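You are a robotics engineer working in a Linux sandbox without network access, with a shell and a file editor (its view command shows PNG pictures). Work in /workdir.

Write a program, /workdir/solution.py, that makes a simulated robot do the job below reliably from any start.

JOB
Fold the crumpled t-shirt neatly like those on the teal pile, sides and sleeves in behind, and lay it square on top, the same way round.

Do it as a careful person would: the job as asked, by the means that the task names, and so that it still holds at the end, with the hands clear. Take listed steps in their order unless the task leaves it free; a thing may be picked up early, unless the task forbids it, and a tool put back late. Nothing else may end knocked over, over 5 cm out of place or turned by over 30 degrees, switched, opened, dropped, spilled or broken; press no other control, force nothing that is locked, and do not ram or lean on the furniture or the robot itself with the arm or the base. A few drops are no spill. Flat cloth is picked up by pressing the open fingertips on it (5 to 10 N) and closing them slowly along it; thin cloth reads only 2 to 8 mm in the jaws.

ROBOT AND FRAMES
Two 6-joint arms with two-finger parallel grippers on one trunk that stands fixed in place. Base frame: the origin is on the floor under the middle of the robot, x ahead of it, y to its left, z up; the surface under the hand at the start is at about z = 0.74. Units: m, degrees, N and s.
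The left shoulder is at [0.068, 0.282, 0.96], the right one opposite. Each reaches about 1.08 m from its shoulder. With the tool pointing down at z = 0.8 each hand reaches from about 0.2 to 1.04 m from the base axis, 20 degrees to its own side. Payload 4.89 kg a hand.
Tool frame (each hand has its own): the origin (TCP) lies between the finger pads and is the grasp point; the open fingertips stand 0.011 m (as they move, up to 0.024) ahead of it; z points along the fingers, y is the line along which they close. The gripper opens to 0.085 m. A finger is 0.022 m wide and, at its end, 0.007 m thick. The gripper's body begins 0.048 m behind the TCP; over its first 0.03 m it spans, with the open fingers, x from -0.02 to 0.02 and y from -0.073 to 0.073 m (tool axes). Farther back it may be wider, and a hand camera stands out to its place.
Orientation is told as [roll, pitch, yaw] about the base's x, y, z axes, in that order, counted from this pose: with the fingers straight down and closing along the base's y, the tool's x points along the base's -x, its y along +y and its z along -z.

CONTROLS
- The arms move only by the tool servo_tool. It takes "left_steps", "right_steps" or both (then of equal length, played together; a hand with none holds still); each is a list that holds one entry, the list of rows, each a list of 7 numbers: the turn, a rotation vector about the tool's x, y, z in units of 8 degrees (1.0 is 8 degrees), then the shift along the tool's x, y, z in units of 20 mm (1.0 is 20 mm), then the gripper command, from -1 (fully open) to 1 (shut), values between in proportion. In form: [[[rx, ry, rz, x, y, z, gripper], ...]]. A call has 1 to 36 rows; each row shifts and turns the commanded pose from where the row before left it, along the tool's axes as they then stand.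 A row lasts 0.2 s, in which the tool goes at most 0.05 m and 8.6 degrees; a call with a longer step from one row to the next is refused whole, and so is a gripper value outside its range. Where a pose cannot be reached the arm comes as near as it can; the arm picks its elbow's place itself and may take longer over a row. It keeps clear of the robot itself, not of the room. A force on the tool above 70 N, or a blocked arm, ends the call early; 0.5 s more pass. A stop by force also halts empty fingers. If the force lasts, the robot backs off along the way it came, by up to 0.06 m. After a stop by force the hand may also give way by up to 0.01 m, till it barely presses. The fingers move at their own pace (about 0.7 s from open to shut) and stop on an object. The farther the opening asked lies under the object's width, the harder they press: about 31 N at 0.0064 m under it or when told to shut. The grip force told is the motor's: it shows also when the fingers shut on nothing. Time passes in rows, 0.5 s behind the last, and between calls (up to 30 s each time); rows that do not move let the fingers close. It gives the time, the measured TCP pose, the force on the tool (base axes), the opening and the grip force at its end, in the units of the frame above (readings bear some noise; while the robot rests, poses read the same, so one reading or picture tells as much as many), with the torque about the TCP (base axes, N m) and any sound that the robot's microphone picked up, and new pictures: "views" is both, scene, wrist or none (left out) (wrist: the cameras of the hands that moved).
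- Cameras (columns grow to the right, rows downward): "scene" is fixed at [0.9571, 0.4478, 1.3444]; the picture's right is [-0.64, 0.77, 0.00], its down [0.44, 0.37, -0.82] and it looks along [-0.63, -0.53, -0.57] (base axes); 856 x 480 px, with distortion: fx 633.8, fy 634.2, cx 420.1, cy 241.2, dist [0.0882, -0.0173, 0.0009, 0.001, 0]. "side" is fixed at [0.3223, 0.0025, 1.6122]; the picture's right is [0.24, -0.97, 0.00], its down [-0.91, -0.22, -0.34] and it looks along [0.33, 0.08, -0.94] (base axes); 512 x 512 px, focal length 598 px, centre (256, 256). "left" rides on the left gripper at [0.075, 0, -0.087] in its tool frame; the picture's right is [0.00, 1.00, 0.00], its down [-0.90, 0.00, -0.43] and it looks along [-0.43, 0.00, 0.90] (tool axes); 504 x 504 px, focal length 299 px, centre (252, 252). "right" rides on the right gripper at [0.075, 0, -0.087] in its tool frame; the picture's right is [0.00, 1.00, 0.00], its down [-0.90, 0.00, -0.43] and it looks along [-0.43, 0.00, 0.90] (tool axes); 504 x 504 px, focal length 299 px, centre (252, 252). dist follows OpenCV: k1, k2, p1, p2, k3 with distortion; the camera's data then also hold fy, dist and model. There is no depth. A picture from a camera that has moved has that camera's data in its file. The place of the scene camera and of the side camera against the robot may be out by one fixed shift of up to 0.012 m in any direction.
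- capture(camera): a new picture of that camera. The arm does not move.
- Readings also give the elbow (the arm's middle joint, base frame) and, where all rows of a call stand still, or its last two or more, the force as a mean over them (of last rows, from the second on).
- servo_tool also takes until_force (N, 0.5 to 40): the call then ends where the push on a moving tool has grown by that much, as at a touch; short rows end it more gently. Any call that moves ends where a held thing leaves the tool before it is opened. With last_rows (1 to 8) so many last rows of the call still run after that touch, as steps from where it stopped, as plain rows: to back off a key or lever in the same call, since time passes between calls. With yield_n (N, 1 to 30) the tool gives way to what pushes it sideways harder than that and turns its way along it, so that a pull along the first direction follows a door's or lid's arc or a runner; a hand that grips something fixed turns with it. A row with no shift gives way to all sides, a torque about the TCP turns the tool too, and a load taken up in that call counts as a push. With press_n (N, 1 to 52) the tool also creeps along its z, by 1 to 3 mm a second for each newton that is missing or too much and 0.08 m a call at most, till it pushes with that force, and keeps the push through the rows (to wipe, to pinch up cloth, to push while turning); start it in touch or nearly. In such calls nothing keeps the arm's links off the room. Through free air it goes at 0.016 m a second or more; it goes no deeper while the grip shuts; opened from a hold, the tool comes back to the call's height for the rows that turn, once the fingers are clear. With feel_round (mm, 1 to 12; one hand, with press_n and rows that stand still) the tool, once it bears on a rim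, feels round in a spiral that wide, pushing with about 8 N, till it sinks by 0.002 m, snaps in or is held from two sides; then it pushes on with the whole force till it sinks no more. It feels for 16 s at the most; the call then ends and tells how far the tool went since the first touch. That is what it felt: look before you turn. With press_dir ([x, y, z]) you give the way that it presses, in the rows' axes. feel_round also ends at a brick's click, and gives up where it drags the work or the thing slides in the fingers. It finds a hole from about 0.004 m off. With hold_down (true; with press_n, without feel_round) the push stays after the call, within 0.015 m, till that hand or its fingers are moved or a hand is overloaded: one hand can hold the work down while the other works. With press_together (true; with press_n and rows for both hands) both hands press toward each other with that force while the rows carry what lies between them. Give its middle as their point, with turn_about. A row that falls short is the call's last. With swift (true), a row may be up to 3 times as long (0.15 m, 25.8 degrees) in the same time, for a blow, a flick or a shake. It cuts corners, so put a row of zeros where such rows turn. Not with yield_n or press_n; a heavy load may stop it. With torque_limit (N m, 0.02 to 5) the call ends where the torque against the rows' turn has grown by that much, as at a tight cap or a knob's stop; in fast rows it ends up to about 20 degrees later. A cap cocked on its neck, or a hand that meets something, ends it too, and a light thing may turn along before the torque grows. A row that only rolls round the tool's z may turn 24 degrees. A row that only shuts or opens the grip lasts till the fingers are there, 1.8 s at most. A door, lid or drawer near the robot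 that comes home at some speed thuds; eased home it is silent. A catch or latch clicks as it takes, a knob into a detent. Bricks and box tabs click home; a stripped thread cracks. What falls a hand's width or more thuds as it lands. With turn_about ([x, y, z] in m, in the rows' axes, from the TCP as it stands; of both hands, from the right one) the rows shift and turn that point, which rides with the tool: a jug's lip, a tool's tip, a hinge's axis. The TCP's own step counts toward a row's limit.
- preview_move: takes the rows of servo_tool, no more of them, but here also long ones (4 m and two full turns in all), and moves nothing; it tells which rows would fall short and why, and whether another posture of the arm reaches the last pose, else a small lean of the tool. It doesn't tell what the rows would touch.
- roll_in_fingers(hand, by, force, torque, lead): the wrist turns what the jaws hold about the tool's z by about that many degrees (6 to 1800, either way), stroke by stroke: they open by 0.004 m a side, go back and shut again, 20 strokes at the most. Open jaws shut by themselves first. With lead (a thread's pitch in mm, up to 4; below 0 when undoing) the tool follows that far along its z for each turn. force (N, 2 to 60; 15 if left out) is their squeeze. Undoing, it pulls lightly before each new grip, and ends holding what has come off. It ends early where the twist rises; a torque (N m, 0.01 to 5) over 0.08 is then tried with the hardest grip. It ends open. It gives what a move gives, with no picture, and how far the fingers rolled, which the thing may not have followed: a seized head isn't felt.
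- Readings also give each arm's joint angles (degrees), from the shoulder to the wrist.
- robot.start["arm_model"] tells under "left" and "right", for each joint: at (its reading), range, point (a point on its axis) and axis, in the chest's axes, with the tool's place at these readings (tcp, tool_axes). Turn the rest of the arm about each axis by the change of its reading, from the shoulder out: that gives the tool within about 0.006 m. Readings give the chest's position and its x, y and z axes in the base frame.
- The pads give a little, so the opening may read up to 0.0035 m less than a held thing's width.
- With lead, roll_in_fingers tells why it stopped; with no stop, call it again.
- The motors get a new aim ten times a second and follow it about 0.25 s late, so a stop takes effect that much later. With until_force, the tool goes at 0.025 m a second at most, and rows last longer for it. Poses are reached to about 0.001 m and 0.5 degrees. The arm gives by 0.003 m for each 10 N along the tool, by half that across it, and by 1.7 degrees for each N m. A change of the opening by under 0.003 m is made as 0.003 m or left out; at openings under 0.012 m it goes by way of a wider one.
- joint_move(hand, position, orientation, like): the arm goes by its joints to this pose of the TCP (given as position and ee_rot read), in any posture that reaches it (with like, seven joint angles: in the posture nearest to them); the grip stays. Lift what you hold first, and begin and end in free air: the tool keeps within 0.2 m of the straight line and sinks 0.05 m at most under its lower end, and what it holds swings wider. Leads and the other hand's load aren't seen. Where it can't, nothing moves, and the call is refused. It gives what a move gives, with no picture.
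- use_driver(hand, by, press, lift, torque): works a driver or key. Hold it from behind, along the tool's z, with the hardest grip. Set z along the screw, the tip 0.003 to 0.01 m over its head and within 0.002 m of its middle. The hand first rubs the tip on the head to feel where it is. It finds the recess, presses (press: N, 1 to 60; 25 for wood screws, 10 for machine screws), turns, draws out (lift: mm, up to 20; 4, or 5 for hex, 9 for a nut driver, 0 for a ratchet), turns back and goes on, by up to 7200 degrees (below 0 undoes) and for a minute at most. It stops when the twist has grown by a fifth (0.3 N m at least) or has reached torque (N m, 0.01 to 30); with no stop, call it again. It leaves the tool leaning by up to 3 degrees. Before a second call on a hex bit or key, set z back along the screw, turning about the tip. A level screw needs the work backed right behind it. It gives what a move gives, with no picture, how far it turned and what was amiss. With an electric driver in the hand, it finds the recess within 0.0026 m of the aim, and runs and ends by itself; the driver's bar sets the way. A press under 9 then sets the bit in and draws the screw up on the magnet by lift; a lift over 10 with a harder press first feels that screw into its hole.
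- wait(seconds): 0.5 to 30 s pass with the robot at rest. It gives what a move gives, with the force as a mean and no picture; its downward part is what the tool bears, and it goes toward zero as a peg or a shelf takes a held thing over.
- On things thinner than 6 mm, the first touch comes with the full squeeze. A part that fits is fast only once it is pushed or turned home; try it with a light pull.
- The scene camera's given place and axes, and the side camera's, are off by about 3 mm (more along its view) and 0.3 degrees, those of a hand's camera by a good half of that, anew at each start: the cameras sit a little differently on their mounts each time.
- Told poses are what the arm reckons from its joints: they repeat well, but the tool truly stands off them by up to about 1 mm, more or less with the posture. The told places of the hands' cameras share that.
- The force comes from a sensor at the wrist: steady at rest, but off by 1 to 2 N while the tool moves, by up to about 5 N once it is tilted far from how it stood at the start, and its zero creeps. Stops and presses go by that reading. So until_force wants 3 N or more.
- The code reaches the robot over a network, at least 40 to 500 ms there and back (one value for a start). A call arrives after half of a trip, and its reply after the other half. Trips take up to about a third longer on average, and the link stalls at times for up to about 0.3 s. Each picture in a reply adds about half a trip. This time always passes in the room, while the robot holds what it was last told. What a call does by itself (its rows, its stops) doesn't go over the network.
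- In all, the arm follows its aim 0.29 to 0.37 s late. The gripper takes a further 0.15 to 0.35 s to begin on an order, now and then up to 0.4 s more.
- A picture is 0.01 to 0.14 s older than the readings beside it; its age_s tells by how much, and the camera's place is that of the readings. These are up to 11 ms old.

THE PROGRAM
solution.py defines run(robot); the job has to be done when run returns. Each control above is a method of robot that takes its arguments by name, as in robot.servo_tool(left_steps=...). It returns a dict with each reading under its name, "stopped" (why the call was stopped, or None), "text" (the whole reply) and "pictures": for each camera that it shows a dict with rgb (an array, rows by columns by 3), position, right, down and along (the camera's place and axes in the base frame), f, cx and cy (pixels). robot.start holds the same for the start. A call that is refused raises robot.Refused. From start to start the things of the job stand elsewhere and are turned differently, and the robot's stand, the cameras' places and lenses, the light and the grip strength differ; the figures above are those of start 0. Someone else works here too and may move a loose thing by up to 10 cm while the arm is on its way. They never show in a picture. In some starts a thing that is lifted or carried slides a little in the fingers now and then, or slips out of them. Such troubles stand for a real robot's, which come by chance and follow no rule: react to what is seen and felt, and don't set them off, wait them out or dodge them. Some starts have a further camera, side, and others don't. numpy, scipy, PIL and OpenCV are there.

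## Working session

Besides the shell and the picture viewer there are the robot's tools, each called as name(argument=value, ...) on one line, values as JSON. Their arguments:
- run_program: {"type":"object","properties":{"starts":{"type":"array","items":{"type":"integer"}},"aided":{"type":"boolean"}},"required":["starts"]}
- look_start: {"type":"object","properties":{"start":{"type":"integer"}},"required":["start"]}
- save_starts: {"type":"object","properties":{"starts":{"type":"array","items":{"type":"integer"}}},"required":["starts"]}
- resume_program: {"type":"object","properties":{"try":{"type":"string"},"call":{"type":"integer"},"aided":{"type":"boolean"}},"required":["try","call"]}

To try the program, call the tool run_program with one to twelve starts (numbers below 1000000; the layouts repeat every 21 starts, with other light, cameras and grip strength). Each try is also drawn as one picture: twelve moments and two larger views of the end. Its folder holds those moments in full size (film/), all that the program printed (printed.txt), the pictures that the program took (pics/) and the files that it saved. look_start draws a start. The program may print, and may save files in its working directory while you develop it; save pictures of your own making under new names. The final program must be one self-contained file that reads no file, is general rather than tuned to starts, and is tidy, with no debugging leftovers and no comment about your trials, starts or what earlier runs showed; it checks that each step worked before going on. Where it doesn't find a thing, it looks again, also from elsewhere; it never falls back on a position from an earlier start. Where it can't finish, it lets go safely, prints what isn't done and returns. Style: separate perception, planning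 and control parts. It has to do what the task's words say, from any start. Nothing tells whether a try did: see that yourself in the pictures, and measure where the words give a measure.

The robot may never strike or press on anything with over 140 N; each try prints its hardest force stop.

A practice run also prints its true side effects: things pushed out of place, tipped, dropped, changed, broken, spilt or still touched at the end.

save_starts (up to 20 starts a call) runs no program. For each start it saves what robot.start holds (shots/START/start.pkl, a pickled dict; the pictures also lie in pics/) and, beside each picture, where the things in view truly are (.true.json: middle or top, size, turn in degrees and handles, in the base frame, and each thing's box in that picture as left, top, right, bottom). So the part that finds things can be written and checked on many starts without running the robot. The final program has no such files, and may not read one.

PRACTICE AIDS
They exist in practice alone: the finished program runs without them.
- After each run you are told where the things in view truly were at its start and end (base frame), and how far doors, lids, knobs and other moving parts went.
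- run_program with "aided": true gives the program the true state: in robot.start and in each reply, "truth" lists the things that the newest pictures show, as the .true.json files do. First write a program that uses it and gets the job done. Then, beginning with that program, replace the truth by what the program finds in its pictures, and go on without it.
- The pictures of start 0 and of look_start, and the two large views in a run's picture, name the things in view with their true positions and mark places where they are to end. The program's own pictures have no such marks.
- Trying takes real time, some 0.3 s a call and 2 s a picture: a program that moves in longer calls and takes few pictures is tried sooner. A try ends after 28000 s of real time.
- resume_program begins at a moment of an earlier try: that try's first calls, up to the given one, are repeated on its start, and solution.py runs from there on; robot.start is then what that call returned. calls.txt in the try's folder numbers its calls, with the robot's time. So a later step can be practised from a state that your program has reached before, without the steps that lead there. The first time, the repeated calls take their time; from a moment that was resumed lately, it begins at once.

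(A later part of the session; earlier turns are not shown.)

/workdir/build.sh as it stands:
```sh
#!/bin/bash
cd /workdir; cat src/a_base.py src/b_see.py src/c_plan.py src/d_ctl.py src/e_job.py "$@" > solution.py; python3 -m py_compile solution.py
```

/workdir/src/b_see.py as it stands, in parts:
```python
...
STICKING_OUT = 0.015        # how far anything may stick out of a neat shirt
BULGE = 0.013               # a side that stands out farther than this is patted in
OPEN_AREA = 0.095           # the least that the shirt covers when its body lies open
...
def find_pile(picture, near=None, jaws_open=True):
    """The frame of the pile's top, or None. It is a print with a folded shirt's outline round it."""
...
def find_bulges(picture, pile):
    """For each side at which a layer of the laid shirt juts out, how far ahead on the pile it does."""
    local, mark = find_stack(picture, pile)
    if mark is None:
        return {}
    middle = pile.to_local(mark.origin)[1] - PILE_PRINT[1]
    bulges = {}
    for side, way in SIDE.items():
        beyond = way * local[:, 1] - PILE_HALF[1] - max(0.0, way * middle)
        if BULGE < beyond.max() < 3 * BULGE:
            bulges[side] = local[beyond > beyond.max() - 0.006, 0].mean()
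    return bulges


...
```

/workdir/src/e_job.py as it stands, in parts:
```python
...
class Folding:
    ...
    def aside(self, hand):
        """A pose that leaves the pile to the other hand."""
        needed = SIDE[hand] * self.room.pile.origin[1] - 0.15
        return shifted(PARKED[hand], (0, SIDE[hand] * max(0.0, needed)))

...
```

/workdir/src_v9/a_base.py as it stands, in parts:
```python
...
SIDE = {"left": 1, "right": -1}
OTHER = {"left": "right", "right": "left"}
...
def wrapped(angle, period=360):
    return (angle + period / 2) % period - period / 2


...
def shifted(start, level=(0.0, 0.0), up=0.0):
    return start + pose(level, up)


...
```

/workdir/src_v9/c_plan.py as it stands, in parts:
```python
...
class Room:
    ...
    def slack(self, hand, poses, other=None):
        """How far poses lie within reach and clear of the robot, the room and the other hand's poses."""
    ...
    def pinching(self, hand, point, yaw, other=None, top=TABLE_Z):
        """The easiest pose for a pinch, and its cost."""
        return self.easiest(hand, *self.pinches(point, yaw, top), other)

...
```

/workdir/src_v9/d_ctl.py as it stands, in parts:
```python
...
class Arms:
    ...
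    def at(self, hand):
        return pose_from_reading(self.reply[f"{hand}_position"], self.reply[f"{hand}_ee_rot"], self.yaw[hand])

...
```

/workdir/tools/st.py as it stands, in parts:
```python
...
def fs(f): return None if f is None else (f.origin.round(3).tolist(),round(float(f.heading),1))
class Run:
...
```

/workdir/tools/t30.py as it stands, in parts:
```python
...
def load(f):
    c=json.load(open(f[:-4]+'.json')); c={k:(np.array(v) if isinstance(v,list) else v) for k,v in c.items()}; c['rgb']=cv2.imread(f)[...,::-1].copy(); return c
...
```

```bash
cd /workdir && cat src/c_plan.py; cat src/z_dev.py tools/r1.py; cat tools/t46.py tools/ends2.py
```

```text
# ------------------------------------------------------------------------------------------------
# Planning
# ------------------------------------------------------------------------------------------------

ARM_BASE = (0.06, 0.42, 0.96)   # of the left arm; the right one is its mirror image
UPPER_ARM, FOREARM = 0.425, 0.392
UPPER_ARM_ASIDE = 0.138
WRIST_ASIDE = 0.127
WRIST_LINK = 0.1
WRIST_BEHIND_TIP = 0.267
CAMERA = (0.075, 0.0, -0.112)   # from the fingertips, in the tool's axes
CAMERA_TILT = 25.5
CAMERA_CORNER = (0.1, 0.0, -0.09)
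SPARE = 0.012                   # kept in hand at every limit of an arm

HANDY = (0.64, 0.08)            # where both hands work most easily
AIR_LEANS = np.array([(outward, inward) for inward in (0, 12, 24, 36) for outward in range(-42, 73, 6)])
LEAN_COSTS = ((AIR_LEANS / (60, 40)) ** 2).sum(1)
PINCH_LEANS = np.array([0, 8, -8, 16, -16, 24, -24, 30, -30, 38, -38, 45, -45])


def batches(count, size=25):
    """Slices that cut a long list of candidates into short ones, which bounds the memory taken."""
    return [slice(first, first + size) for first in range(0, count, size)]


class Posture:
    """An arm with its elbow up and its tool at some poses."""

    def __init__(self, hand, poses):
        axes = tool_axes(poses)
        self.base = np.multiply(ARM_BASE, (1, SIDE[hand], 1))
        self.tip = poses[..., :3]
        self.camera = self.tip + axes @ CAMERA_CORNER
        self.palm = self.tip - 0.1 * axes[..., 2]
        self.linkage = [self.tip + axes @ (0, side * 0.042, -0.075) for side in (-1, 1)]
        self.wrist = self.tip - WRIST_BEHIND_TIP * axes[..., 2]
        self.radius = distance(self.wrist[..., :2], self.base[:2])
        swing = np.degrees(np.arcsin(np.minimum(1, WRIST_ASIDE / self.radius)))
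        self.plane = heading_of(self.wrist - self.base) + SIDE[hand] * swing
        self.outward, self.inward = (np.insert(unit(self.plane - SIDE[hand] * turn), 2, 0, -1)
                                     for turn in (0, 90))
        link = -SIDE[hand] * np.cross(axes[..., 2], self.inward)
        self.knuckle = self.wrist - WRIST_LINK * link / np.linalg.norm(link, axis=-1, keepdims=True)
        self.forearm_end = self.knuckle - WRIST_ASIDE * self.inward
        self.stretch = distance(self.forearm_end, self.base)

    def balls(self):
        """The centres and radii of balls that together hold the arm."""
        cosine = (UPPER_ARM ** 2 + self.stretch ** 2 - FOREARM ** 2) / (2 * UPPER_ARM * self.stretch)
        rise = np.arcsin((self.forearm_end[..., 2] - self.base[2]) / self.stretch)
        slope = (rise + np.arccos(np.clip(cosine, -1, 1)))[..., None]
        elbow = self.base + UPPER_ARM * (np.cos(slope) * self.outward + np.sin(slope) * (0, 0, 1))
        aside = UPPER_ARM_ASIDE * self.inward
        links = [(self.base + aside, elbow + aside, dict.fromkeys((0.3, 0.48, 0.66, 0.84), 0.055)),
                 (elbow + aside, elbow, dict.fromkeys((-0.3, 0.3, 0.9), 0.069)),
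                 (elbow, self.forearm_end, dict.fromkeys((0.25, 0.45, 0.65, 0.85), 0.05)),
                 (self.forearm_end, self.knuckle, {-0.1: 0.06, 0.4: 0.06, 0.85: 0.06}),
                 (self.knuckle, self.wrist, {-0.28: 0.042, 0.5: 0.042}),
                 (self.wrist, self.tip, dict.fromkeys((-0.1, 0.15, 0.35, 0.55, 0.93), 0.044)),
                 (*self.linkage, {0.0: 0.038, 1.0: 0.038}),
                 (self.tip, self.camera, {1.0: 0.03})]
        balls = [(start + share * (end - start), radius)
                 for start, end, radii in links for share, radius in radii.items()]
        return np.stack([centre for centre, _ in balls], -2), np.array([radius for _, radius in balls])

    def clearance(self, other):
        (mine, radii), (theirs, _) = self.balls(), other.balls()
        squares = ((mine ** 2).sum(-1)[..., :, None] + (theirs ** 2).sum(-1)[..., None, :]
                   - 2 * mine @ np.swapaxes(theirs, -1, -2))
        return (np.sqrt(np.maximum(squares, 0)) - radii - radii[:, None]).min((-1, -2))


class Room:
    """The table's bounds and the pile: where cloth may lie and where the hands can go."""

    def __init__(self, near=0.1, far=np.inf, left=np.inf, pile=None):
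        self.near, self.far, self.left, self.pile = near, far, left, pile

    def slack(self, hand, poses, other=None):
        """How far poses lie within reach and clear of the robot, the room and the other hand's poses."""
        arm = Posture(hand, poses)
        margins = [UPPER_ARM + FOREARM - arm.stretch,
                   arm.radius - 0.265,
                   arm.wrist[..., 0] - 0.14,
                   (165 - abs(poses[..., 3] - arm.plane)) / 500,
                   arm.camera[..., 2] - TABLE_Z - 0.012,
                   self.far - 0.07 - np.maximum(arm.tip[..., 0], arm.wrist[..., 0]),
                   self.far - 0.03 - arm.camera[..., 0],
                   self.left - np.maximum(arm.tip[..., 1] + 0.1, arm.wrist[..., 1] + 0.19)]
        if self.pile is not None:
            for part, below, around in ((arm.camera, 0.005, 0.025), (arm.palm, 0.045, 0.045)):
                above, beside = part[..., 2] - PILE_Z, self.from_pile(part[..., :2])
                margins.append(np.maximum(above - below, beside - around))
        if other is not None:
            margins.append(arm.clearance(Posture(OTHER[hand], other)) - 0.005)
        return np.min(margins, axis=0)

    def from_pile(self, points):
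        """How far points lie outside the pile's outline."""
        return np.max(abs(self.pile.to_local(points)) - PILE_HALF, -1)

    def over_pile(self, poses):
        """Poses raised where the fingers would touch the pile."""
        if self.pile is None:
            return poses
        floor = PILE_Z + 0.012 - 3 * np.maximum(0, self.from_pile(poses[..., :2]) - 0.025)
        return shifted(poses, up=np.maximum(0, floor - poses[..., 2]))

    @staticmethod
    def within_roll(hand, poses):
        """Poses turned back where the wrist could not roll as far."""
        plane = Posture(hand, poses).plane
        yaw = np.clip(poses[..., 3], plane - 150, plane + 150)
        return pose(poses[..., :2], poses[..., 2], yaw, poses[..., 4:])

    def penalty(self, hand, options, other):
        other = None if other is None else other[..., None, :]
        return 1000 * np.maximum(0, SPARE - self.slack(hand, options, other))

    def easiest(self, hand, options, costs, other=None):
        """Of the poses along the last but one axis, the cheapest that is in reach, and its cost."""
        costs = costs + self.penalty(hand, options, other)
        best = costs.argmin(-1)[..., None, None]
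        return np.take_along_axis(options, best, -2)[..., 0, :], costs.min(-1)

    @staticmethod
    def leaning(hand, poses):
        """Each pose with each of AIR_LEANS: the fingers point from the arm's base and to the other arm."""
        outward = heading_of(poses[..., :2] - np.multiply(ARM_BASE[:2], (1, SIDE[hand])))
        ways = np.stack([unit(outward), unit(outward - SIDE[hand] * 90)], -2)
        return poses[..., None, :] + pose((0, 0), 0, 0, AIR_LEANS @ ways)

    def in_air(self, hand, poses, other=None):
        """Poses leant as little as brings them within reach, and their costs."""
        return self.easiest(hand, self.leaning(hand, poses), LEAN_COSTS, other)

    def along(self, hand, path, other=None):
        """A path leant as little and as evenly as keeps it within reach. Its first pose stays."""
        options = self.leaning(hand, path)
        costs = LEAN_COSTS + self.penalty(hand, options, other)
        costs[-1] *= 20
        change = (distance(AIR_LEANS[:, None], AIR_LEANS) / 40) ** 2
        totals = [np.where(LEAN_COSTS == 0, 0, np.inf)]
        for cost in costs[1:]:
            totals.append(cost + (totals[-1] + change).min(1))
        chosen = [totals[-1].argmin()]
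        for total in totals[-2::-1]:
            chosen.append((total + change[chosen[-1]]).argmin())
        return options[np.arange(len(path)), chosen[::-1]]

    @staticmethod
    def pinches(point, yaw, top=TABLE_Z):
        """The poses with both fingertips on a point, closing about across the yaw, and their costs.

        The tool leans only about its closing line. If the camera would come too low, it is turned round.
        """
        leans = np.tile(np.concatenate([PINCH_LEANS, [38, 45, 38, 45]]), 3)
        turns = np.tile(np.concatenate([0 * PINCH_LEANS, [180, 180, -180, -180]]), 3)
        skews = np.repeat([0, 25, -25], len(leans) // 3)
        yaws = np.asarray(yaw, float)[..., None] + skews
        heights = top + 0.003 + 0.011 * abs(np.sin(np.radians(leans)))
        options = pose(np.asarray(point)[..., None, :], heights, yaws + turns, leans[:, None] * unit(yaws))
        return options, (leans / 30) ** 2 + abs(turns) / 180 + abs(skews) / 12

    def pinching(self, hand, point, yaw, other=None, top=TABLE_Z):
        """The easiest pose for a pinch, and its cost."""
        return self.easiest(hand, *self.pinches(point, yaw, top), other)

    def corner_yaw(self, hand, point, inward, other):
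        """The yaw for closing across a corner, turned aside only if the hand would not get there."""
        skews = np.array([0, 30, -30, 55, -55])
        yaws = wrapped(inward - 25, 180) + 25 + skews
        costs = self.pinching(hand, np.tile(point, (len(yaws), 1)), yaws, other)[1]
        return yaws[np.argmin(costs + 2 * np.sqrt(abs(skews)))]

    def pinching_pair(self, targets):
        """The easiest poses for pinching at a frame with each hand."""
        lefts, left_costs = self.pinches(targets["left"].origin, targets["left"].heading)
        rights, right_costs = self.pinches(targets["right"].origin, targets["right"].heading)
        rights, costs = self.easiest("right", np.tile(rights, (len(lefts), 1, 1)), right_costs, lefts)
        best = np.argmin(costs + left_costs + self.penalty("left", lefts, None))
        return {"left": lefts[best], "right": rights[best]}

    def viewpoint(self, hand, target, height, other=None):
        """A pose from which the hand's camera has a target in the clear part of its picture."""
        xs = np.arange(min(target[0], self.far - 0.2) + 0.07, 0.3, -0.02)
        y = SIDE[hand] * np.clip(SIDE[hand] * target[1], -0.05, 0.5)
        y = min(y, self.left - 0.22)
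        above = height - CAMERA[2] - TABLE_Z
        ahead = np.degrees(np.arctan2(target[0] - xs + CAMERA[0], above)) - CAMERA_TILT + 15
        aside = 0.7 * np.degrees(np.arctan2(target[1] - y, above))
        options = pose(np.stack(np.broadcast_arrays(xs, y), -1), height, 0,
                       np.stack(np.broadcast_arrays(ahead, aside), -1))
        return self.easiest(hand, options, 0.01 * np.arange(len(xs)), other)[0]

    def crowding(self, points, drawn_back):
        """How far cloth at these points would stick out over the table's edges or on to the pile."""
        xs, ys = points[..., 0], points[..., 1]
        overlaps = [0.015 - self.from_pile(points), 0.003 - self.from_pile(points - drawn_back),
                    self.near - xs, xs - self.far + 0.03, ys - self.left + 0.03]
        return np.maximum(0, np.max(overlaps, axis=0).max(-1))

    def effort(self, places, origins, axes, headings):
        """For each of some frames, the cost of having the hands at these places in it."""
        total, other = 0.0, None
        for hand, (ahead, left, z, yaw) in places.items():
            points = origins + (ahead, left) @ axes
            other, cost = (self.pinching(hand, points, headings + yaw, other) if z is None
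                           else self.in_air(hand, pose(points, z, headings + yaw), other))
            total = total + cost
        return total

    def place(self, headings, footprint, moments, preferred=0.0, draw=0.0):
        """The frame in which cloth fits on the table and the hands reach what they have to, and its cost.

        footprint: (ahead, left) points of the cloth. moments: a weight and, for each hand that takes
        part, (ahead, left, z, yaw); z is None for a pinch. draw: how far the cloth is later drawn back.
        """
        xs = max(self.near, 0.36) + np.arange(0.01, 0.3, 0.01)
        ys = max(self.pile.origin[1], -0.3) + np.arange(0.1, 0.56, 0.01)
        x, y, heading = (values.ravel() for values in np.meshgrid(xs, ys, headings))
        origins, axes = np.stack([x, y], -1), np.stack([unit(heading), unit(heading + 90)], 1)
        costs = ((heading - preferred) / 25) ** 2
        for part in batches(len(costs)):
            cloth = origins[part, None] + footprint @ axes[part]
            costs[part] += 1000 * self.crowding(cloth, draw * axes[part, :1])
            costs[part] += 8 * distance(cloth.mean(1), HANDY) ** 2
        for count, (weight, places) in zip(np.geomspace(1200, 30, len(moments)), moments):
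            keep = np.argsort(costs)[:int(count)]
            origins, axes, heading, costs = (values[keep] for values in (origins, axes, heading, costs))
            for part in batches(len(costs)):
                costs[part] += weight * self.effort(places, origins[part], axes[part], heading[part])
        best = costs.argmin()
        return Frame(origins[best], float(heading[best])), costs[best]

    def run_ahead(self, frame, half_span, z, longest):
        """How far ahead in a frame both hands get, at this height and spacing."""
        aheads = np.arange(longest, 0.1, -0.01)
        costs = sum(self.in_air(hand, pose(frame.at(aheads[:, None], SIDE[hand] * half_span), z,
                                           frame.heading))[1] for hand in HANDS)
        return aheads[np.argmin(np.maximum(costs, 3.5))]


HEM_INSET = 0.013           # a hem corner is held this far inside the hem
CORNER_HALF = BODY_HALF - 0.02
HEM_HOLD = 0.022            # where a side fold is held, above the hem
SIDE_HOLD = {"right": 0.087, "left": 0.098}     # where a side is held so that it folds at SIDE_FOLD
SHOULDER_HOLD = HEM_TO_PRINT + SHOULDER
LAYING_START = (0.275, 0.2)     # where the shoulder and the hem of a shirt hung by its right side come down
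STACK_HALF = 0.06           # half the spacing of the hands on the cross fold
STROKE = 0.03               # how far the opened fingers stroke over the cross fold
LONGEST_DRAW = 0.2
HANG_Z = TABLE_Z + LENGTH - 0.01    # the collar of a shirt held by the hem just touches the table


def shirt_footprint(right, left, sleeve_right, sleeve_left, sleeves_from=0.27):
    return np.vstack([box((0, LENGTH - 0.03), (-right, left), 0.06),
                      box((sleeves_from, 0.39), (-sleeve_right, sleeve_left), 0.06)])


def abreast(ahead, half_span, z=None):
    return {hand: (ahead, SIDE[hand] * half_span, z, 0) for hand in HANDS}


def in_line(lefts, z=None):
    shoulder, hem = np.broadcast_to(lefts, 2)
    return {"left": (SHOULDER_HOLD, shoulder, z, 0), "right": (HEM_HOLD, hem, z, 0)}


def plan_trail(room):
    """Where the shirt is drawn out by one corner; its far end lies at the frame's origin."""
    held = (0.52, 0, 0.77, 0)
    moments = [(1, {"left": held, "right": (0.06, -0.08, None, 30)}),
               (0.5, {"left": held, "right": (0.0, 0.03, 0.85, 0)}),
               (1, {"left": (-0.03, 0, 1.33, 0)})]
    return room.place(np.arange(10, 81, 10), box((-0.02, 0.5), (-0.13, 0.11), 0.06), moments, preferred=40)[0]


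def plan_spread(room):
    """The frame of the hem for spreading the shirt out."""
    footprint = shirt_footprint(BODY_HALF + 0.01, BODY_HALF + 0.01, SLEEVE_HALF - 0.01, SLEEVE_HALF, 0.2)
    moments = [(1, abreast(0.0, CORNER_HALF)), (1, abreast(0.06, CORNER_HALF)), (1, in_line(-SIDE_FOLD)),
               (1, abreast(0.22, 0.24, 0.77)), (0.5, abreast(0.3, 0.14, HANG_Z)),
               (0.02, abreast(LENGTH + 0.02, 0.14, HANG_Z))]
    return room.place(np.arange(-20, 21, 5), footprint - (0.01, 0), moments)[0]


def plan_folding(room, preferred):
    """The frame of the hem for the shirt with its right side tucked in."""
    footprint = shirt_footprint(SIDE_FOLD + 0.015, BODY_HALF - 0.03, SIDE_FOLD + 0.015, BODY_HALF + 0.03)
    plans = []
    for draw in (0.0, 0.09, 0.18):
        middle = HEM_TO_PRINT - CROSS_FOLD - draw
        holds = {hand: (middle, 0.015 + SIDE[hand] * STACK_HALF, None, -SIDE[hand] * 90) for hand in HANDS}
        moments = [(2, holds), (1, in_line(SIDE_FOLD + 0.01)), (1, in_line(-SIDE_FOLD - 0.01, 0.76)),
                   (1, in_line(LAYING_START, 1.1)), (0.5, in_line(-0.07, 0.91))]
        hem, cost = room.place(np.arange(15, 51, 5), footprint - (0.005, 0), moments, preferred, draw)
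        plans.append((cost + 4 * draw, draw, hem))
    return min(plans)[-1]


def cross_fold_holds(fold):
    return {hand: Frame(fold.at(0, side * STACK_HALF), fold.heading - side * 90)
            for hand, side in SIDE.items()}


def plan_drawing(room, fold):
    """How far the shirt has to be drawn back till the right hand reaches its cross fold nearly upright."""
    ways = np.arange(0, LONGEST_DRAW, 0.01)
    holds = fold.at(-ways[:, None], -STACK_HALF)
    costs = room.pinching("right", holds, np.full(len(ways), fold.heading + 90))[1]
    return ways[np.argmin(np.maximum(costs, 0.1))]


def plan_laying(room, grips, fold):
    """Paths that lay a shirt held at its cross fold on the pile, the best first.

    The hands lean back towards the end, as far as there is room, to bring the fold down flat.
    """
    stations = [(0.13, 0.24, 0), (0.126, 0.205, 0.2), (-0.06, 0.04, 0.9), (-0.09, 0.02, 1)]
    plans = []
    for lean in (40, 30, 20, 10, 0):
        paths = {hand: [carried(grip, fold, room.pile.moved(ahead), PILE_Z + z, share * lean)
                        for ahead, z, share in stations] for hand, grip in grips.items()}
        ends = {hand: shifted(path[-1], -STROKE * room.pile.ahead) for hand, path in paths.items()}
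        right, right_cost = room.in_air("right", ends["right"], ends["left"])
        _, left_cost = room.in_air("left", ends["left"], right)
        plans.append((min(right_cost, 30) + left_cost - lean / 200, paths))
    return [paths for _, paths in sorted(plans, key=lambda plan: plan[0])]

import time
class Spy:
    def __init__(s,robot):
        s.r=robot; s.start=robot.start; s.Refused=robot.Refused; s.n=0; s.t0=time.time(); s.truth=robot.start.get('truth')
    def __getattr__(s,name):
        def call(**k):
            r=getattr(s.r,name)(**k); s.n+=1
            import sys; f=sys._getframe(1); names=[]
            while f and f.f_code.co_name!='run': names.append(f.f_code.co_name); f=f.f_back
            tag='/'.join(n for n in names[::-1] if n not in('servo','move','follow'))
            if 'left_position' in r:
                print(f"[{s.n}] {tag} t={r['t']} real={time.time()-s.t0:.0f}",' | '.join(f"{h[0]} {np.round(r[h+'_position'],3).tolist()} {np.round(r[h+'_ee_rot']).astype(int).tolist()} F{np.linalg.norm(r[h+'_force']):.0f} g{r[h+'_finger_gap']*1000:.1f}" for h in HANDS),(r['stopped'] or '')[:90],*['REACH '+l[l.find('row'):][:200] for l in r['text'].split('\n') if 'out of reach' in l],flush=True)
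            return r
        return call
def fs(f): return None if f is None else (f.origin.round(3).tolist(),round(float(f.heading),1))
def tell(job,s):
    print('SHIRT area',round(s.area,3),'whole',s.whole,'mark',fs(s.mark),'hem',fs(s.hem(0)),'corners',np.round(s.near_corners(0),3).tolist(),'pile',fs(job.room.pile),flush=True)
    o=s.outline
    if o and len(o.aheads)>3: print('  OUTLINE collar %.3f length %.3f spread %s'%(o.collar,o.length,o.spread_out),*['| %s print %.3f hem %.3f min %.3f out %.3f tucked %s'%(h,o.edge(h)(0),o.edge(h)(-o.length),o.widths[h].min(),np.max(SIDE[h]*o.local[:,1]-o.edge(h)(o.local[:,0])),o.is_tucked(h)) for h in HANDS],flush=True)
    return s
_look=Folding.look; _next=Folding.next_step; _pf=plan_folding; _fp=find_pile; _sf=stack_fault; _run=run; _pd=plan_drawing
def look(self):
    s=_look(self); r=self.room
    if not self.steps: print('ROOM %.3f %.3f %.3f'%(r.near,r.far,r.left))
    return tell(self,s) if s.found else s
def next_step(self,s):
    step=_next(self,s); print('STEP',step.__name__,'draw %.2f'%_pd(self.room,s.outline.cross_fold()) if step==self.draw_nearer else ''); return step
Folding.look=look; Folding.next_step=next_step
LAST=[None]
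def plan_folding(room,preferred):
    f=LAST[0]=_pf(room,preferred); print('PLAN',fs(f)); return f
def find_pile(p,near=None,jaws_open=True):
    f=_fp(p,near,jaws_open)
    if not jaws_open: print('HOVER',fs(f))
    return f
def stack_fault(picture,pile):
    v=TopView(picture,STACK_Z); reg=distance(GRID,pile.origin)<0.3; m=find_print(v,reg); L=pile.to_local(GRID[v.cloth&reg]); fault=_sf(picture,pile)
    W=[L[abs(L[:,0]-a)<0.004,1] for a in (-0.1,-0.05,0,0.05,0.085)]
    print('INSPECT',fault is None,'pile',fs(pile),'print',None if m is None else ((pile.to_local(m.origin)-PILE_PRINT).round(3).tolist(),round(m.heading-pile.heading,1)),'extent',L.min(0).round(3),L.max(0).round(3),fault)
    print('WIDTHS',[(round(float(w.max()),3),round(float(w.min()),3),round(float(np.ptp(w)),3)) for w in W if len(w)])
    return None if KEEP else fault
KEEP=False; LAST_FRESH_START=560
def run(robot):
    _run(Spy(robot)); print('.'*1500)
import sys; sys.path.insert(0,'tools')
from st import *
def measure(R,n,pile):
    v=S.TopView(R.p(n,'right'),S.STACK_Z); lab,_=S.blobs(S.morphed(v.cloth,S.cv2.MORPH_OPEN,S.CELL)); m=v.cloth&(lab==S.sample(lab,pile.origin))
    k=S.find_print(v,m); L=pile.to_local(S.GRID[m]); lo,hi=L.min(0),L.max(0); out=[]
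    for axis,way in((0,-1),(1,-1),(1,1)):
        A=np.arange(lo[1-axis],hi[1-axis],0.01); e=np.array([np.max(way*L[abs(L[:,1-axis]-a)<0.005,axis],initial=0) for a in A])
        out.append(np.max(e-np.polyval(np.polyfit(A[3:-3],e[3:-3],1),A)))
    print(R.d,n,'size-pile cm',(100*(hi-lo-np.multiply(2,S.PILE_HALF))).round(1),'worst edge %.1f'%(100*max(abs(hi-S.PILE_HALF).max(),abs(lo+S.PILE_HALF).max())),'turn %.1f'%(k.heading-pile.heading),'collar off %.1f'%(100*(pile.to_local(k.origin)-(lo+hi)/2-S.PILE_PRINT)[1]),'sticks %.1f'%(100*max(out)))
for a in sys.argv[2:]:
    s,x,y,t=a.split(':'); R=Run(f'{sys.argv[1]}_start{s}'); pile=S.Frame((float(x),float(y)),float(t)+90)
    N=[int(f.split('/')[-1][:3]) for f in sorted(glob.glob(f'runs/{R.d}/pics/*_right.png'))]
    measure(R,N[-1],pile)
# ends2.py run start:x:y:turned ...   (true end pose of the pile's top shirt)
import sys,glob,re; sys.path.insert(0,'tools')
from geo import *
ims=[]
for a in sys.argv[2:]:
    s,x,y,t=a.split(':'); d=f'{sys.argv[1]}_start{s}'; p=np.array([float(x),float(y)]); h=float(t)+90
    f=sorted(glob.glob(f'runs/{d}/pics/*_right.png'))[-1]
    c=json.load(open(f[:-4]+'.json')); c['rgb']=cv2.imread(f); H=0.23; res=0.0008
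    o=ortho(c,0.8,(p[0]-H,p[0]+H),(p[1]-H,p[1]+H),res); n=o.shape[0]
    o=cv2.warpAffine(o,cv2.getRotationMatrix2D((n/2,n/2),-h,1),(n,n)); k=int(0.165/res); o=o[n//2-k:n//2+k,n//2-k:n//2+k].copy()
    g=np.clip(o*(100/np.median(o[k-60:k+60,k-60:k+60,1])),0,255).astype(np.uint8)
    for a,b,col in((.119,.105,(0,0,255)),(.144,.13,(0,255,255))):
        cv2.rectangle(g,(int(k-b/res),int(k-a/res)),(int(k+b/res),int(k+a/res)),col,1)
    cv2.putText(g,d,(3,14),0,0.5,(255,0,0),1); ims.append(g)
cols=4
while len(ims)%cols: ims.append(ims[0]*0)
cv2.imwrite('view/a.jpg',np.vstack([np.hstack(ims[i:i+cols]) for i in range(0,len(ims),cols)]))
```

```bash
cd /workdir && python3 - <<'E'
import re
p='src/b_see.py'; s=open(p).read()
s=s.replace("BULGE = 0.013               # a side that stands out farther than this is patted in","BULGE = (0.011, 0.04)       # a side that stands out by this much is patted in")
s=s.replace("if BULGE < beyond.max() < 3 * BULGE:","if BULGE[0] < beyond.max() < BULGE[1]:")
open(p,'w').write(s)
E
./build.sh; awk 'length>110' solution.py; cat tools/st.py | head -40; ls runs | tail -30; ls tools | tr '\n' ' '; python3 -c "
import pickle; d=pickle.load(open('layouts.pkl','rb')); print(type(d), len(d)); print(list(d.items())[:2] if isinstance(d,dict) else d[:2])"
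```

```text
import sys,json,glob; sys.path.insert(0,'.')
import solution as S, numpy as np
from PIL import Image
def pic(f,g=None):
    c=json.load(open(f[:-4]+'.json')); c['rgb']=np.array(Image.open(f).convert('RGB'))*(np.ones(3) if g is None else g); return c
def fs(f): return None if f is None else (f.origin.round(3).tolist(),round(float(f.heading),1))
class Run:
    def __init__(s,d):
        s.d=d; s.g={h:S.white_balance(pic(f'runs/{d}/pics/001_{h}.png')) for h in S.HANDS}
        s.pile=S.find_pile(s.p(1,'right')) or S.find_pile(s.p(1,'left'))
        sh=max((S.Shirt(s.p(1,h),s.pile) for h in S.HANDS),key=lambda x:x.area)
        s.room=S.Room(*S.find_table(s.p(1,'left'),sh.middle),s.pile)
    def p(s,n,h): return pic(f'runs/{s.d}/pics/{n:03d}_{h}.png',s.g[h])
    def shirt(s,n,h='left'): return S.Shirt(s.p(n,h),s.pile,s.room.near)
def tell(s):
    print('SHIRT area',round(s.area,3),'whole',s.whole,'mark',fs(s.mark),'hem',fs(s.hem(0)),'corners',np.round(s.near_corners(0),3).tolist())
    o=s.outline
    if o and len(o.aheads)>3: print('  OUTLINE collar %.3f length %.3f spread %s'%(o.collar,o.length,o.spread_out),*['| %s print %.3f hem %.3f min %.3f out %.3f tucked %s'%(h,o.edge(h)(0),o.edge(h)(-o.length),o.widths[h].min(),np.max(S.SIDE[h]*o.local[:,1]-o.edge(h)(o.local[:,0])),o.is_tucked(h)) for h in S.HANDS])
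if __name__=='__main__':
    R=Run(sys.argv[1]); print(R.room.near,R.room.far,R.room.left,fs(R.pile))
    for n in sys.argv[2:]: print(n,end=' '); tell(R.shirt(int(n)))
038_start59
038_start60
038_start67
038_start74
038_start77
039_start1007
039_start64
039_start66
039_start68
039_start69
039_start70
039_start71
039_start72
039_start76
039_start78
039_start81
039_start82
040_start2010
040_start500010
040_start63
040_start65
040_start73
040_start75
040_start777778
040_start79
040_start80
040_start88
040_start95
040_start98
041_start95
chain.py coll.pkl dry.py e1.py e10.py e11.py e2.py e3.py e4.py e5.py e6.py e7.py e8.py e9.py ends.py ends2.py fake.py geo.py hang.py hist.py last.sh lib0.py log.sh mem.py mont.py orth.py p1.py r0.py r1.py sheet.py sp2.py spans.py st.py stackv.py sub.py sum.sh t1.py t10.py t11.py t12.py t13.py t14.py t15.py t16.py t17.py t18.py t19.py t2.py t20.py t21.py t22.py t23.py t24.py t25.py t26.py t27.py t3.py t30.py t31.py t32.py t33.py t4.py t40.py t41.py t42.py t43.py t44.py t45.py t46.py t47.py t48.py t49.py t5.py t6.py t7.py t8.py t9.py x1.py x2.py x3.py x9.py xs.py <class 'dict'> 20
[(0, {'x0': np.float64(0.3799999999999999), 'x1': np.float64(1.146), 'yl': np.float64(0.4760000000000001), 'yr': np.float64(-0.6359999999999999), 'pile': [0.587, -0.219], 'pyaw': 8.0, 'shirt': [0.633, 0.031]}), (1, {'x0': np.float64(0.5339999999999999), 'x1': np.float64(1.23), 'yl': np.float64(0.8620000000000001), 'yr': np.float64(-0.3839999999999999), 'pile': [0.716, -0.076], 'pyaw': -2.0, 'shirt': [0.838, 0.317]})]
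```

```bash
cd /workdir && cat tools/t47.py tools/t48.py 2>/dev/null | head -60; sed -n 28,48p runs/040_start80/calls.txt | cut -c1-200
```

```text
import sys; sys.path.insert(0,'tools')
from st import *
T={'039':'64:.716:-.076:-92 66:.655:-.054:-103 68:.637:-.415:-98 69:.799:.083:-72 70:.72:-.367:-73 71:.867:-.072:-97 72:.488:-.232:-59 76:.653:.01:-104 78:.482:-.278:-99 81:.649:-.378:-88 82:.595:-.364:-81 1007:.601:-.127:-95','038':'42:.587:-.219:-82 44:.505:-.364:-70 52:.688:-.086:-84 54:.807:-.065:-65 58:.677:-.075:-95 59:.697:.049:-93 67:.816:.042:-63 74:.517:-.323:-74 77:.778:-.124:-106'}
for run,L in T.items():
  for a in L.split():
    s,x,y,t=a.split(':'); R=Run(f'{run}_start{s}'); true=S.Frame((float(x),float(y)),float(t)+90)
    N=[int(f.split('/')[-1][:3]) for f in sorted(glob.glob(f'runs/{R.d}/pics/*_right.png'))]
    k=[int(f.split('/')[-1][:3]) for f in sorted(glob.glob(f'runs/{R.d}/pics/*_left.png')) if json.load(open(f[:-4]+'.json'))['position'][2]>1.33][-1]
    est=S.find_pile(R.p(k,'right'),R.pile); o=R.shirt(k).outline; fold=o.cross_fold()
    v=S.TopView(R.p(N[-1],'right'),S.STACK_Z); m=S.find_print(v,S.distance(S.GRID,true.origin)<0.2)
    print(R.d,'pile',fs(true),'est-true',(100*true.to_local(est.origin)).round(1),'%.1f'%(est.heading-true.heading),'| fold %.0f print-fold %.1f'%(fold.heading,o.mark.heading-fold.heading),'w@print %.3f w@hem %.3f'%(sum(o.edge(h)(0) for h in S.HANDS),sum(map(o.hem_width,S.HANDS))),'| end turn vs est %.1f'%(m.heading-est.heading),'off',(100*(est.to_local(m.origin)-S.PILE_PRINT)).round(1))
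import sys; sys.path.insert(0,'tools')
from st import *
R=Run('040_start80'); o=R.shirt(60).outline; print({h:(o.hem_width(h).round(3),o.widths[h][:10].round(3)) for h in S.HANDS})
T={'039':'64:.716:-.076:-92:.833:-.03:.821:-.125 66:.655:-.054:-103:.779:-.018:.746:-.132 68:.637:-.415:-98:.737:-.417:.708:-.482 69:.799:.083:-72:.885:.203:.913:.019 70:.72:-.367:-73:.798:-.305:.814:-.391 71:.867:-.072:-97:.956:-.064:.964:-.122 72:.488:-.232:-59:.545:-.154:.598:-.231 76:.653:.01:-104:.767:.017:.741:-.087 78:.482:-.278:-99:.598:-.252:.573:-.346 81:.649:-.378:-88:.753:-.338:.764:-.461 82:.595:-.364:-81:.685:-.308:.698:-.412 1007:.601:-.127:-95:.719:-.096:.702:-.19',
'040':'63:.587:-.219:-82:.69:-.144:.69:-.259 65:.505:-.364:-70:.573:-.286:.591:-.372 73:.688:-.086:-84:.789:.014:.762:-.132 75:.807:-.065:-65:.895:.037:.922:-.076 79:.677:-.075:-95:.803:-.022:.778:-.138 88:.816:.041:-63:.891:.134:.893:.027 95:.517:-.323:-74:.576:-.224:.606:-.343 98:.778:-.124:-106:.895:-.125:.85:-.217 2010:.482:-.278:-99:.601:-.253:.568:-.398 500010:.587:-.219:-82:.693:-.137:.699:-.258 777778:.716:-.076:-92:.834:-.021:.824:-.136'}
X=[]
for run,L in T.items():
  for a in L.split():
    s,*v=a.split(':'); x,y,t,*c=map(float,v); R=Run(f'{run}_start{s}'); true=S.Frame((x,y),t+90); C=true.to_local(np.reshape(c,(2,2)))
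    K=[int(f.split('/')[-1][:3]) for f in sorted(glob.glob(f'runs/{R.d}/pics/*_left.png')) if json.load(open(f[:-4]+'.json'))['position'][2]>1.33]
    o=R.shirt(K[-1]).outline
    if o.overhangs: o=R.shirt(K[-2]).outline
    w=[o.hem_width(h) for h in S.HANDS]; X.append((*w,C[0,1],-C[1,1]))
    print(R.d,'hem L %.3f R %.3f sum %.3f'%(*w,sum(w)),'| corners L %.3f R %.3f span %.3f'%(C[0,1],-C[1,1],C[0,1]-C[1,1]))
X=np.array(X); print(X.mean(0).round(3),X.std(0).round(3)); print(np.corrcoef(X.T).round(2)); print('sum',np.polyfit(X[:,0]+X[:,1],X[:,2]+X[:,3],1))
28 123.9 s servo_tool
29 125.8 s servo_tool
30 134.3 s servo_tool
31 146.2 s servo_tool
32 149.7 s servo_tool
33 152.4 s servo_tool
34 156.0 s servo_tool
35 160.0 s servo_tool
36 162.1 s servo_tool
37 166.4 s servo_tool
38 172.1 s servo_tool
39 174.8 s servo_tool
40 178.3 s servo_tool
41 182.4 s servo_tool
42 184.2 s servo_tool
43 187.9 s servo_tool
44 197.0 s servo_tool
45 198.9 s servo_tool
46 202.2 s servo_tool
47 206.3 s servo_tool
48 208.1 s servo_tool
```

```bash
cd /workdir && cat > tools/t50.py <<'E'
import sys; sys.path.insert(0,'tools')
from st import *
import os
class J(S.Folding):
    def __init__(s,room): s.room=room
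for d in sorted(x for x in os.listdir('runs') if x[:3] in('039','040')):
    R=Run(d); N=[int(f.split('/')[-1][:3]) for f in sorted(glob.glob(f'runs/{R.d}/pics/*_right.png'))]
    K=[int(f.split('/')[-1][:3]) for f in sorted(glob.glob(f'runs/{R.d}/pics/*_left.png')) if json.load(open(f[:-4]+'.json'))['position'][2]>1.33]
    pile=S.find_pile(R.p(K[-1],'right'),R.pile) or R.pile; R.room.pile=pile
    b=S.find_bulges(R.p(N[-1],'right'),pile); j=J(R.room); out=[]
    for side in S.HANDS:
        sl=[]
        for ahead in(-0.1,0,0.1):
            other=j.aside(S.OTHER[side]); flush=pile.at(ahead,S.SIDE[side]*S.PAT_TO)
            inner,c=R.room.pinching(side,flush,pile.heading-S.SIDE[side]*90,other,S.PILE_Z-0.012)
            outer=S.shifted(inner,S.SIDE[side]*0.045*pile.left); above=S.shifted(outer,up=0.1)
            sl.append('%.3f/%d/%d'%(min(R.room.slack(side,p,other) for p in(inner,outer,above)),np.linalg.norm(inner[4:]),S.wrapped(inner[3]-pile.heading+S.SIDE[side]*90)))
        out.append(side[0]+' '+' '.join(sl))
    print(d,fs(pile),{k:round(float(v),3) for k,v in b.items()},*out,flush=True)
E
python3 tools/t50.py
```

```text
039_start1007 ([0.601, -0.129], -6.0) {} l 0.046/0/0 0.046/0/0 0.046/0/0 r 0.046/0/0 0.046/0/0 0.046/0/0
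039_start64 ([0.717, -0.078], -2.0) {} l 0.046/0/0 0.046/0/0 0.046/0/0 r 0.046/0/0 0.046/0/0 0.046/0/0
039_start66 ([0.656, -0.056], -14.0) {} l 0.046/0/0 0.046/0/0 0.046/0/0 r 0.046/0/0 0.046/0/0 0.046/0/0
039_start68 ([0.634, -0.417], -8.0) {} l 0.046/0/0 0.015/8/0 0.018/45/0 r 0.046/0/0 0.046/0/0 0.046/0/0
039_start69 ([0.8, 0.082], 17.5) {'left': 0.066} l 0.046/0/0 0.046/0/0 0.046/0/0 r 0.046/0/0 0.044/0/0 0.001/24/-25
039_start70 ([0.722, -0.37], 17.0) {} l 0.037/0/0 0.032/7/0 0.013/15/0 r 0.046/0/0 0.046/0/0 0.046/0/0
039_start71 ([0.866, -0.071], -8.0) {} l 0.046/0/0 0.014/0/0 0.016/38/25 r 0.046/0/0 0.046/0/0 0.018/8/0
039_start72 ([0.488, -0.232], 30.0) {} l 0.046/0/0 0.046/0/0 0.046/0/0 r 0.046/0/0 0.046/0/0 0.046/0/0
039_start76 ([0.654, 0.004], -14.5) {} l 0.046/0/0 0.046/0/0 0.046/0/0 r 0.046/0/0 0.046/0/0 0.046/0/0
039_start78 ([0.484, -0.279], -9.0) {} l 0.046/0/0 0.046/0/0 0.046/0/0 r 0.035/0/0 0.046/0/0 0.046/0/0
039_start81 ([0.651, -0.382], 1.5) {} l 0.046/0/0 0.019/0/0 0.029/24/0 r 0.046/0/0 0.046/0/0 0.046/0/0
039_start82 ([0.594, -0.369], 9.0) {'right': 0.052} l 0.046/0/0 0.046/0/0 0.022/0/0 r 0.046/0/0 0.046/0/0 0.046/0/0
040_start2010 ([0.482, -0.281], -9.0) {'right': 0.045} l 0.046/0/0 0.046/0/0 0.046/0/0 r 0.033/0/0 0.046/0/0 0.046/0/0
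040_start500010 ([0.587, -0.219], 8.0) {} l 0.046/0/0 0.046/0/0 0.046/0/0 r 0.046/0/0 0.046/0/0 0.046/0/0
040_start63 ([0.589, -0.219], 8.0) {} l 0.046/0/0 0.046/0/0 0.046/0/0 r 0.046/0/0 0.046/0/0 0.046/0/0
040_start65 ([0.502, -0.363], 20.0) {} l 0.046/0/0 0.046/0/0 0.046/0/0 r 0.039/0/0 0.046/0/0 0.046/0/0
040_start73 ([0.685, -0.085], 5.5) {'left': 0.071} l 0.046/0/0 0.046/0/0 0.046/0/0 r 0.046/0/0 0.046/0/0 0.046/0/0
040_start75 ([0.808, -0.063], 24.5) {} l 0.046/0/0 0.046/0/0 0.046/0/0 r 0.046/0/0 0.046/0/0 0.008/16/25
040_start777778 ([0.717, -0.078], -2.0) {} l 0.046/0/0 0.046/0/0 0.046/0/0 r 0.046/0/0 0.046/0/0 0.046/0/0
040_start79 ([0.681, -0.077], -4.5) {'right': 0.063} l 0.046/0/0 0.046/0/0 0.046/0/0 r 0.046/0/0 0.046/0/0 0.046/0/0
040_start80 ([0.697, 0.05], -4.0) {} l 0.046/0/0 0.046/0/0 0.046/0/0 r 0.046/0/0 0.046/0/0 0.046/0/0
040_start88 ([0.816, 0.04], 26.5) {} l 0.046/0/0 0.046/0/0 0.046/0/0 r 0.046/0/0 0.020/0/0 0.007/45/25
040_start95 ([0.516, -0.322], 15.0) {'left': 0.06} l 0.046/0/0 0.046/0/0 0.046/0/0 r 0.046/0/0 0.046/0/0 0.046/0/0
040_start98 ([0.782, -0.126], -16.0) {} l 0.046/0/0 0.046/0/0 0.011/24/25 r 0.046/0/0 0.046/0/0 0.046/0/0
```

```bash
cd /workdir && ls runs | sed 's/.*start//' | sort -n -u | tr '\n' ' '; echo; ls shots | sort -n | tr '\n' ' '; echo; md5sum solution.py; cp -r src src_v10; cp solution.py solution_v10.py; grep -n "open(\|import \|print(" solution.py; python3 -m pyflakes solution.py 2>&1 | head
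```

```text
0 1 2 3 4 5 6 7 8 9 10 11 13 14 15 17 19 20 21 22 23 24 25 27 31 33 37 38 39 40 42 43 44 45 46 47 48 49 50 51 52 53 54 55 56 57 58 59 60 61 62 63 64 65 66 67 68 69 70 71 72 73 74 75 76 77 78 79 80 81 82 88 95 98 1007 2010 500010 777778 
0 1 2 3 4 5 6 7 8 9 10 11 12 13 14 15 16 17 18 19 1000 1001 1002 1003 1004 1005 1006 1007 1008 1009 1010 1011 1012 1013 1014 1015 1016 1017 1018 1019 2000 2001 2002 2003 2004 2005 2006 2007 2008 2009 2010 2011 2012 2013 2014 2015 2016 2017 2018 2019 3000 3001 3002 3003 3004 3005 3006 3007 3008 3009 3010 3011 3012 3013 3014 3015 3016 3017 3018 3019 
3158c2dae403609a00d13f7a2da0a94b  solution.py
8:from contextlib import suppress
9:from itertools import cycle
11:import cv2
12:import numpy as np
13:from scipy.spatial.transform import Rotation
237:def find_print(view, region, lettered=True):
273:        mark = find_print(view, region)
289:    return pile.to_local(GRID[mask]), find_print(view, mask)
364:        self.mark = find_print(self.view, self.mask) or find_print(self.view, self.mask, lettered=False)
439:    def is_open(self, side):
722:def shirt_footprint(right, left, sleeve_right, sleeve_left, sleeves_from=0.27):
747:    footprint = shirt_footprint(BODY_HALF + 0.01, BODY_HALF + 0.01, SLEEVE_HALF - 0.01, SLEEVE_HALF, 0.2)
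756:    footprint = shirt_footprint(SIDE_FOLD + 0.015, BODY_HALF - 0.03, SIDE_FOLD + 0.015, BODY_HALF + 0.03)
1342:            elif outline.is_open("right"):
1362:                print(f"A step did not work: {failure}.")
1369:        print("The t-shirt lies folded on the pile.")
1371:        print("Not done: the t-shirt does not lie folded on the pile.")
python3.13: No module named pyflakes
```

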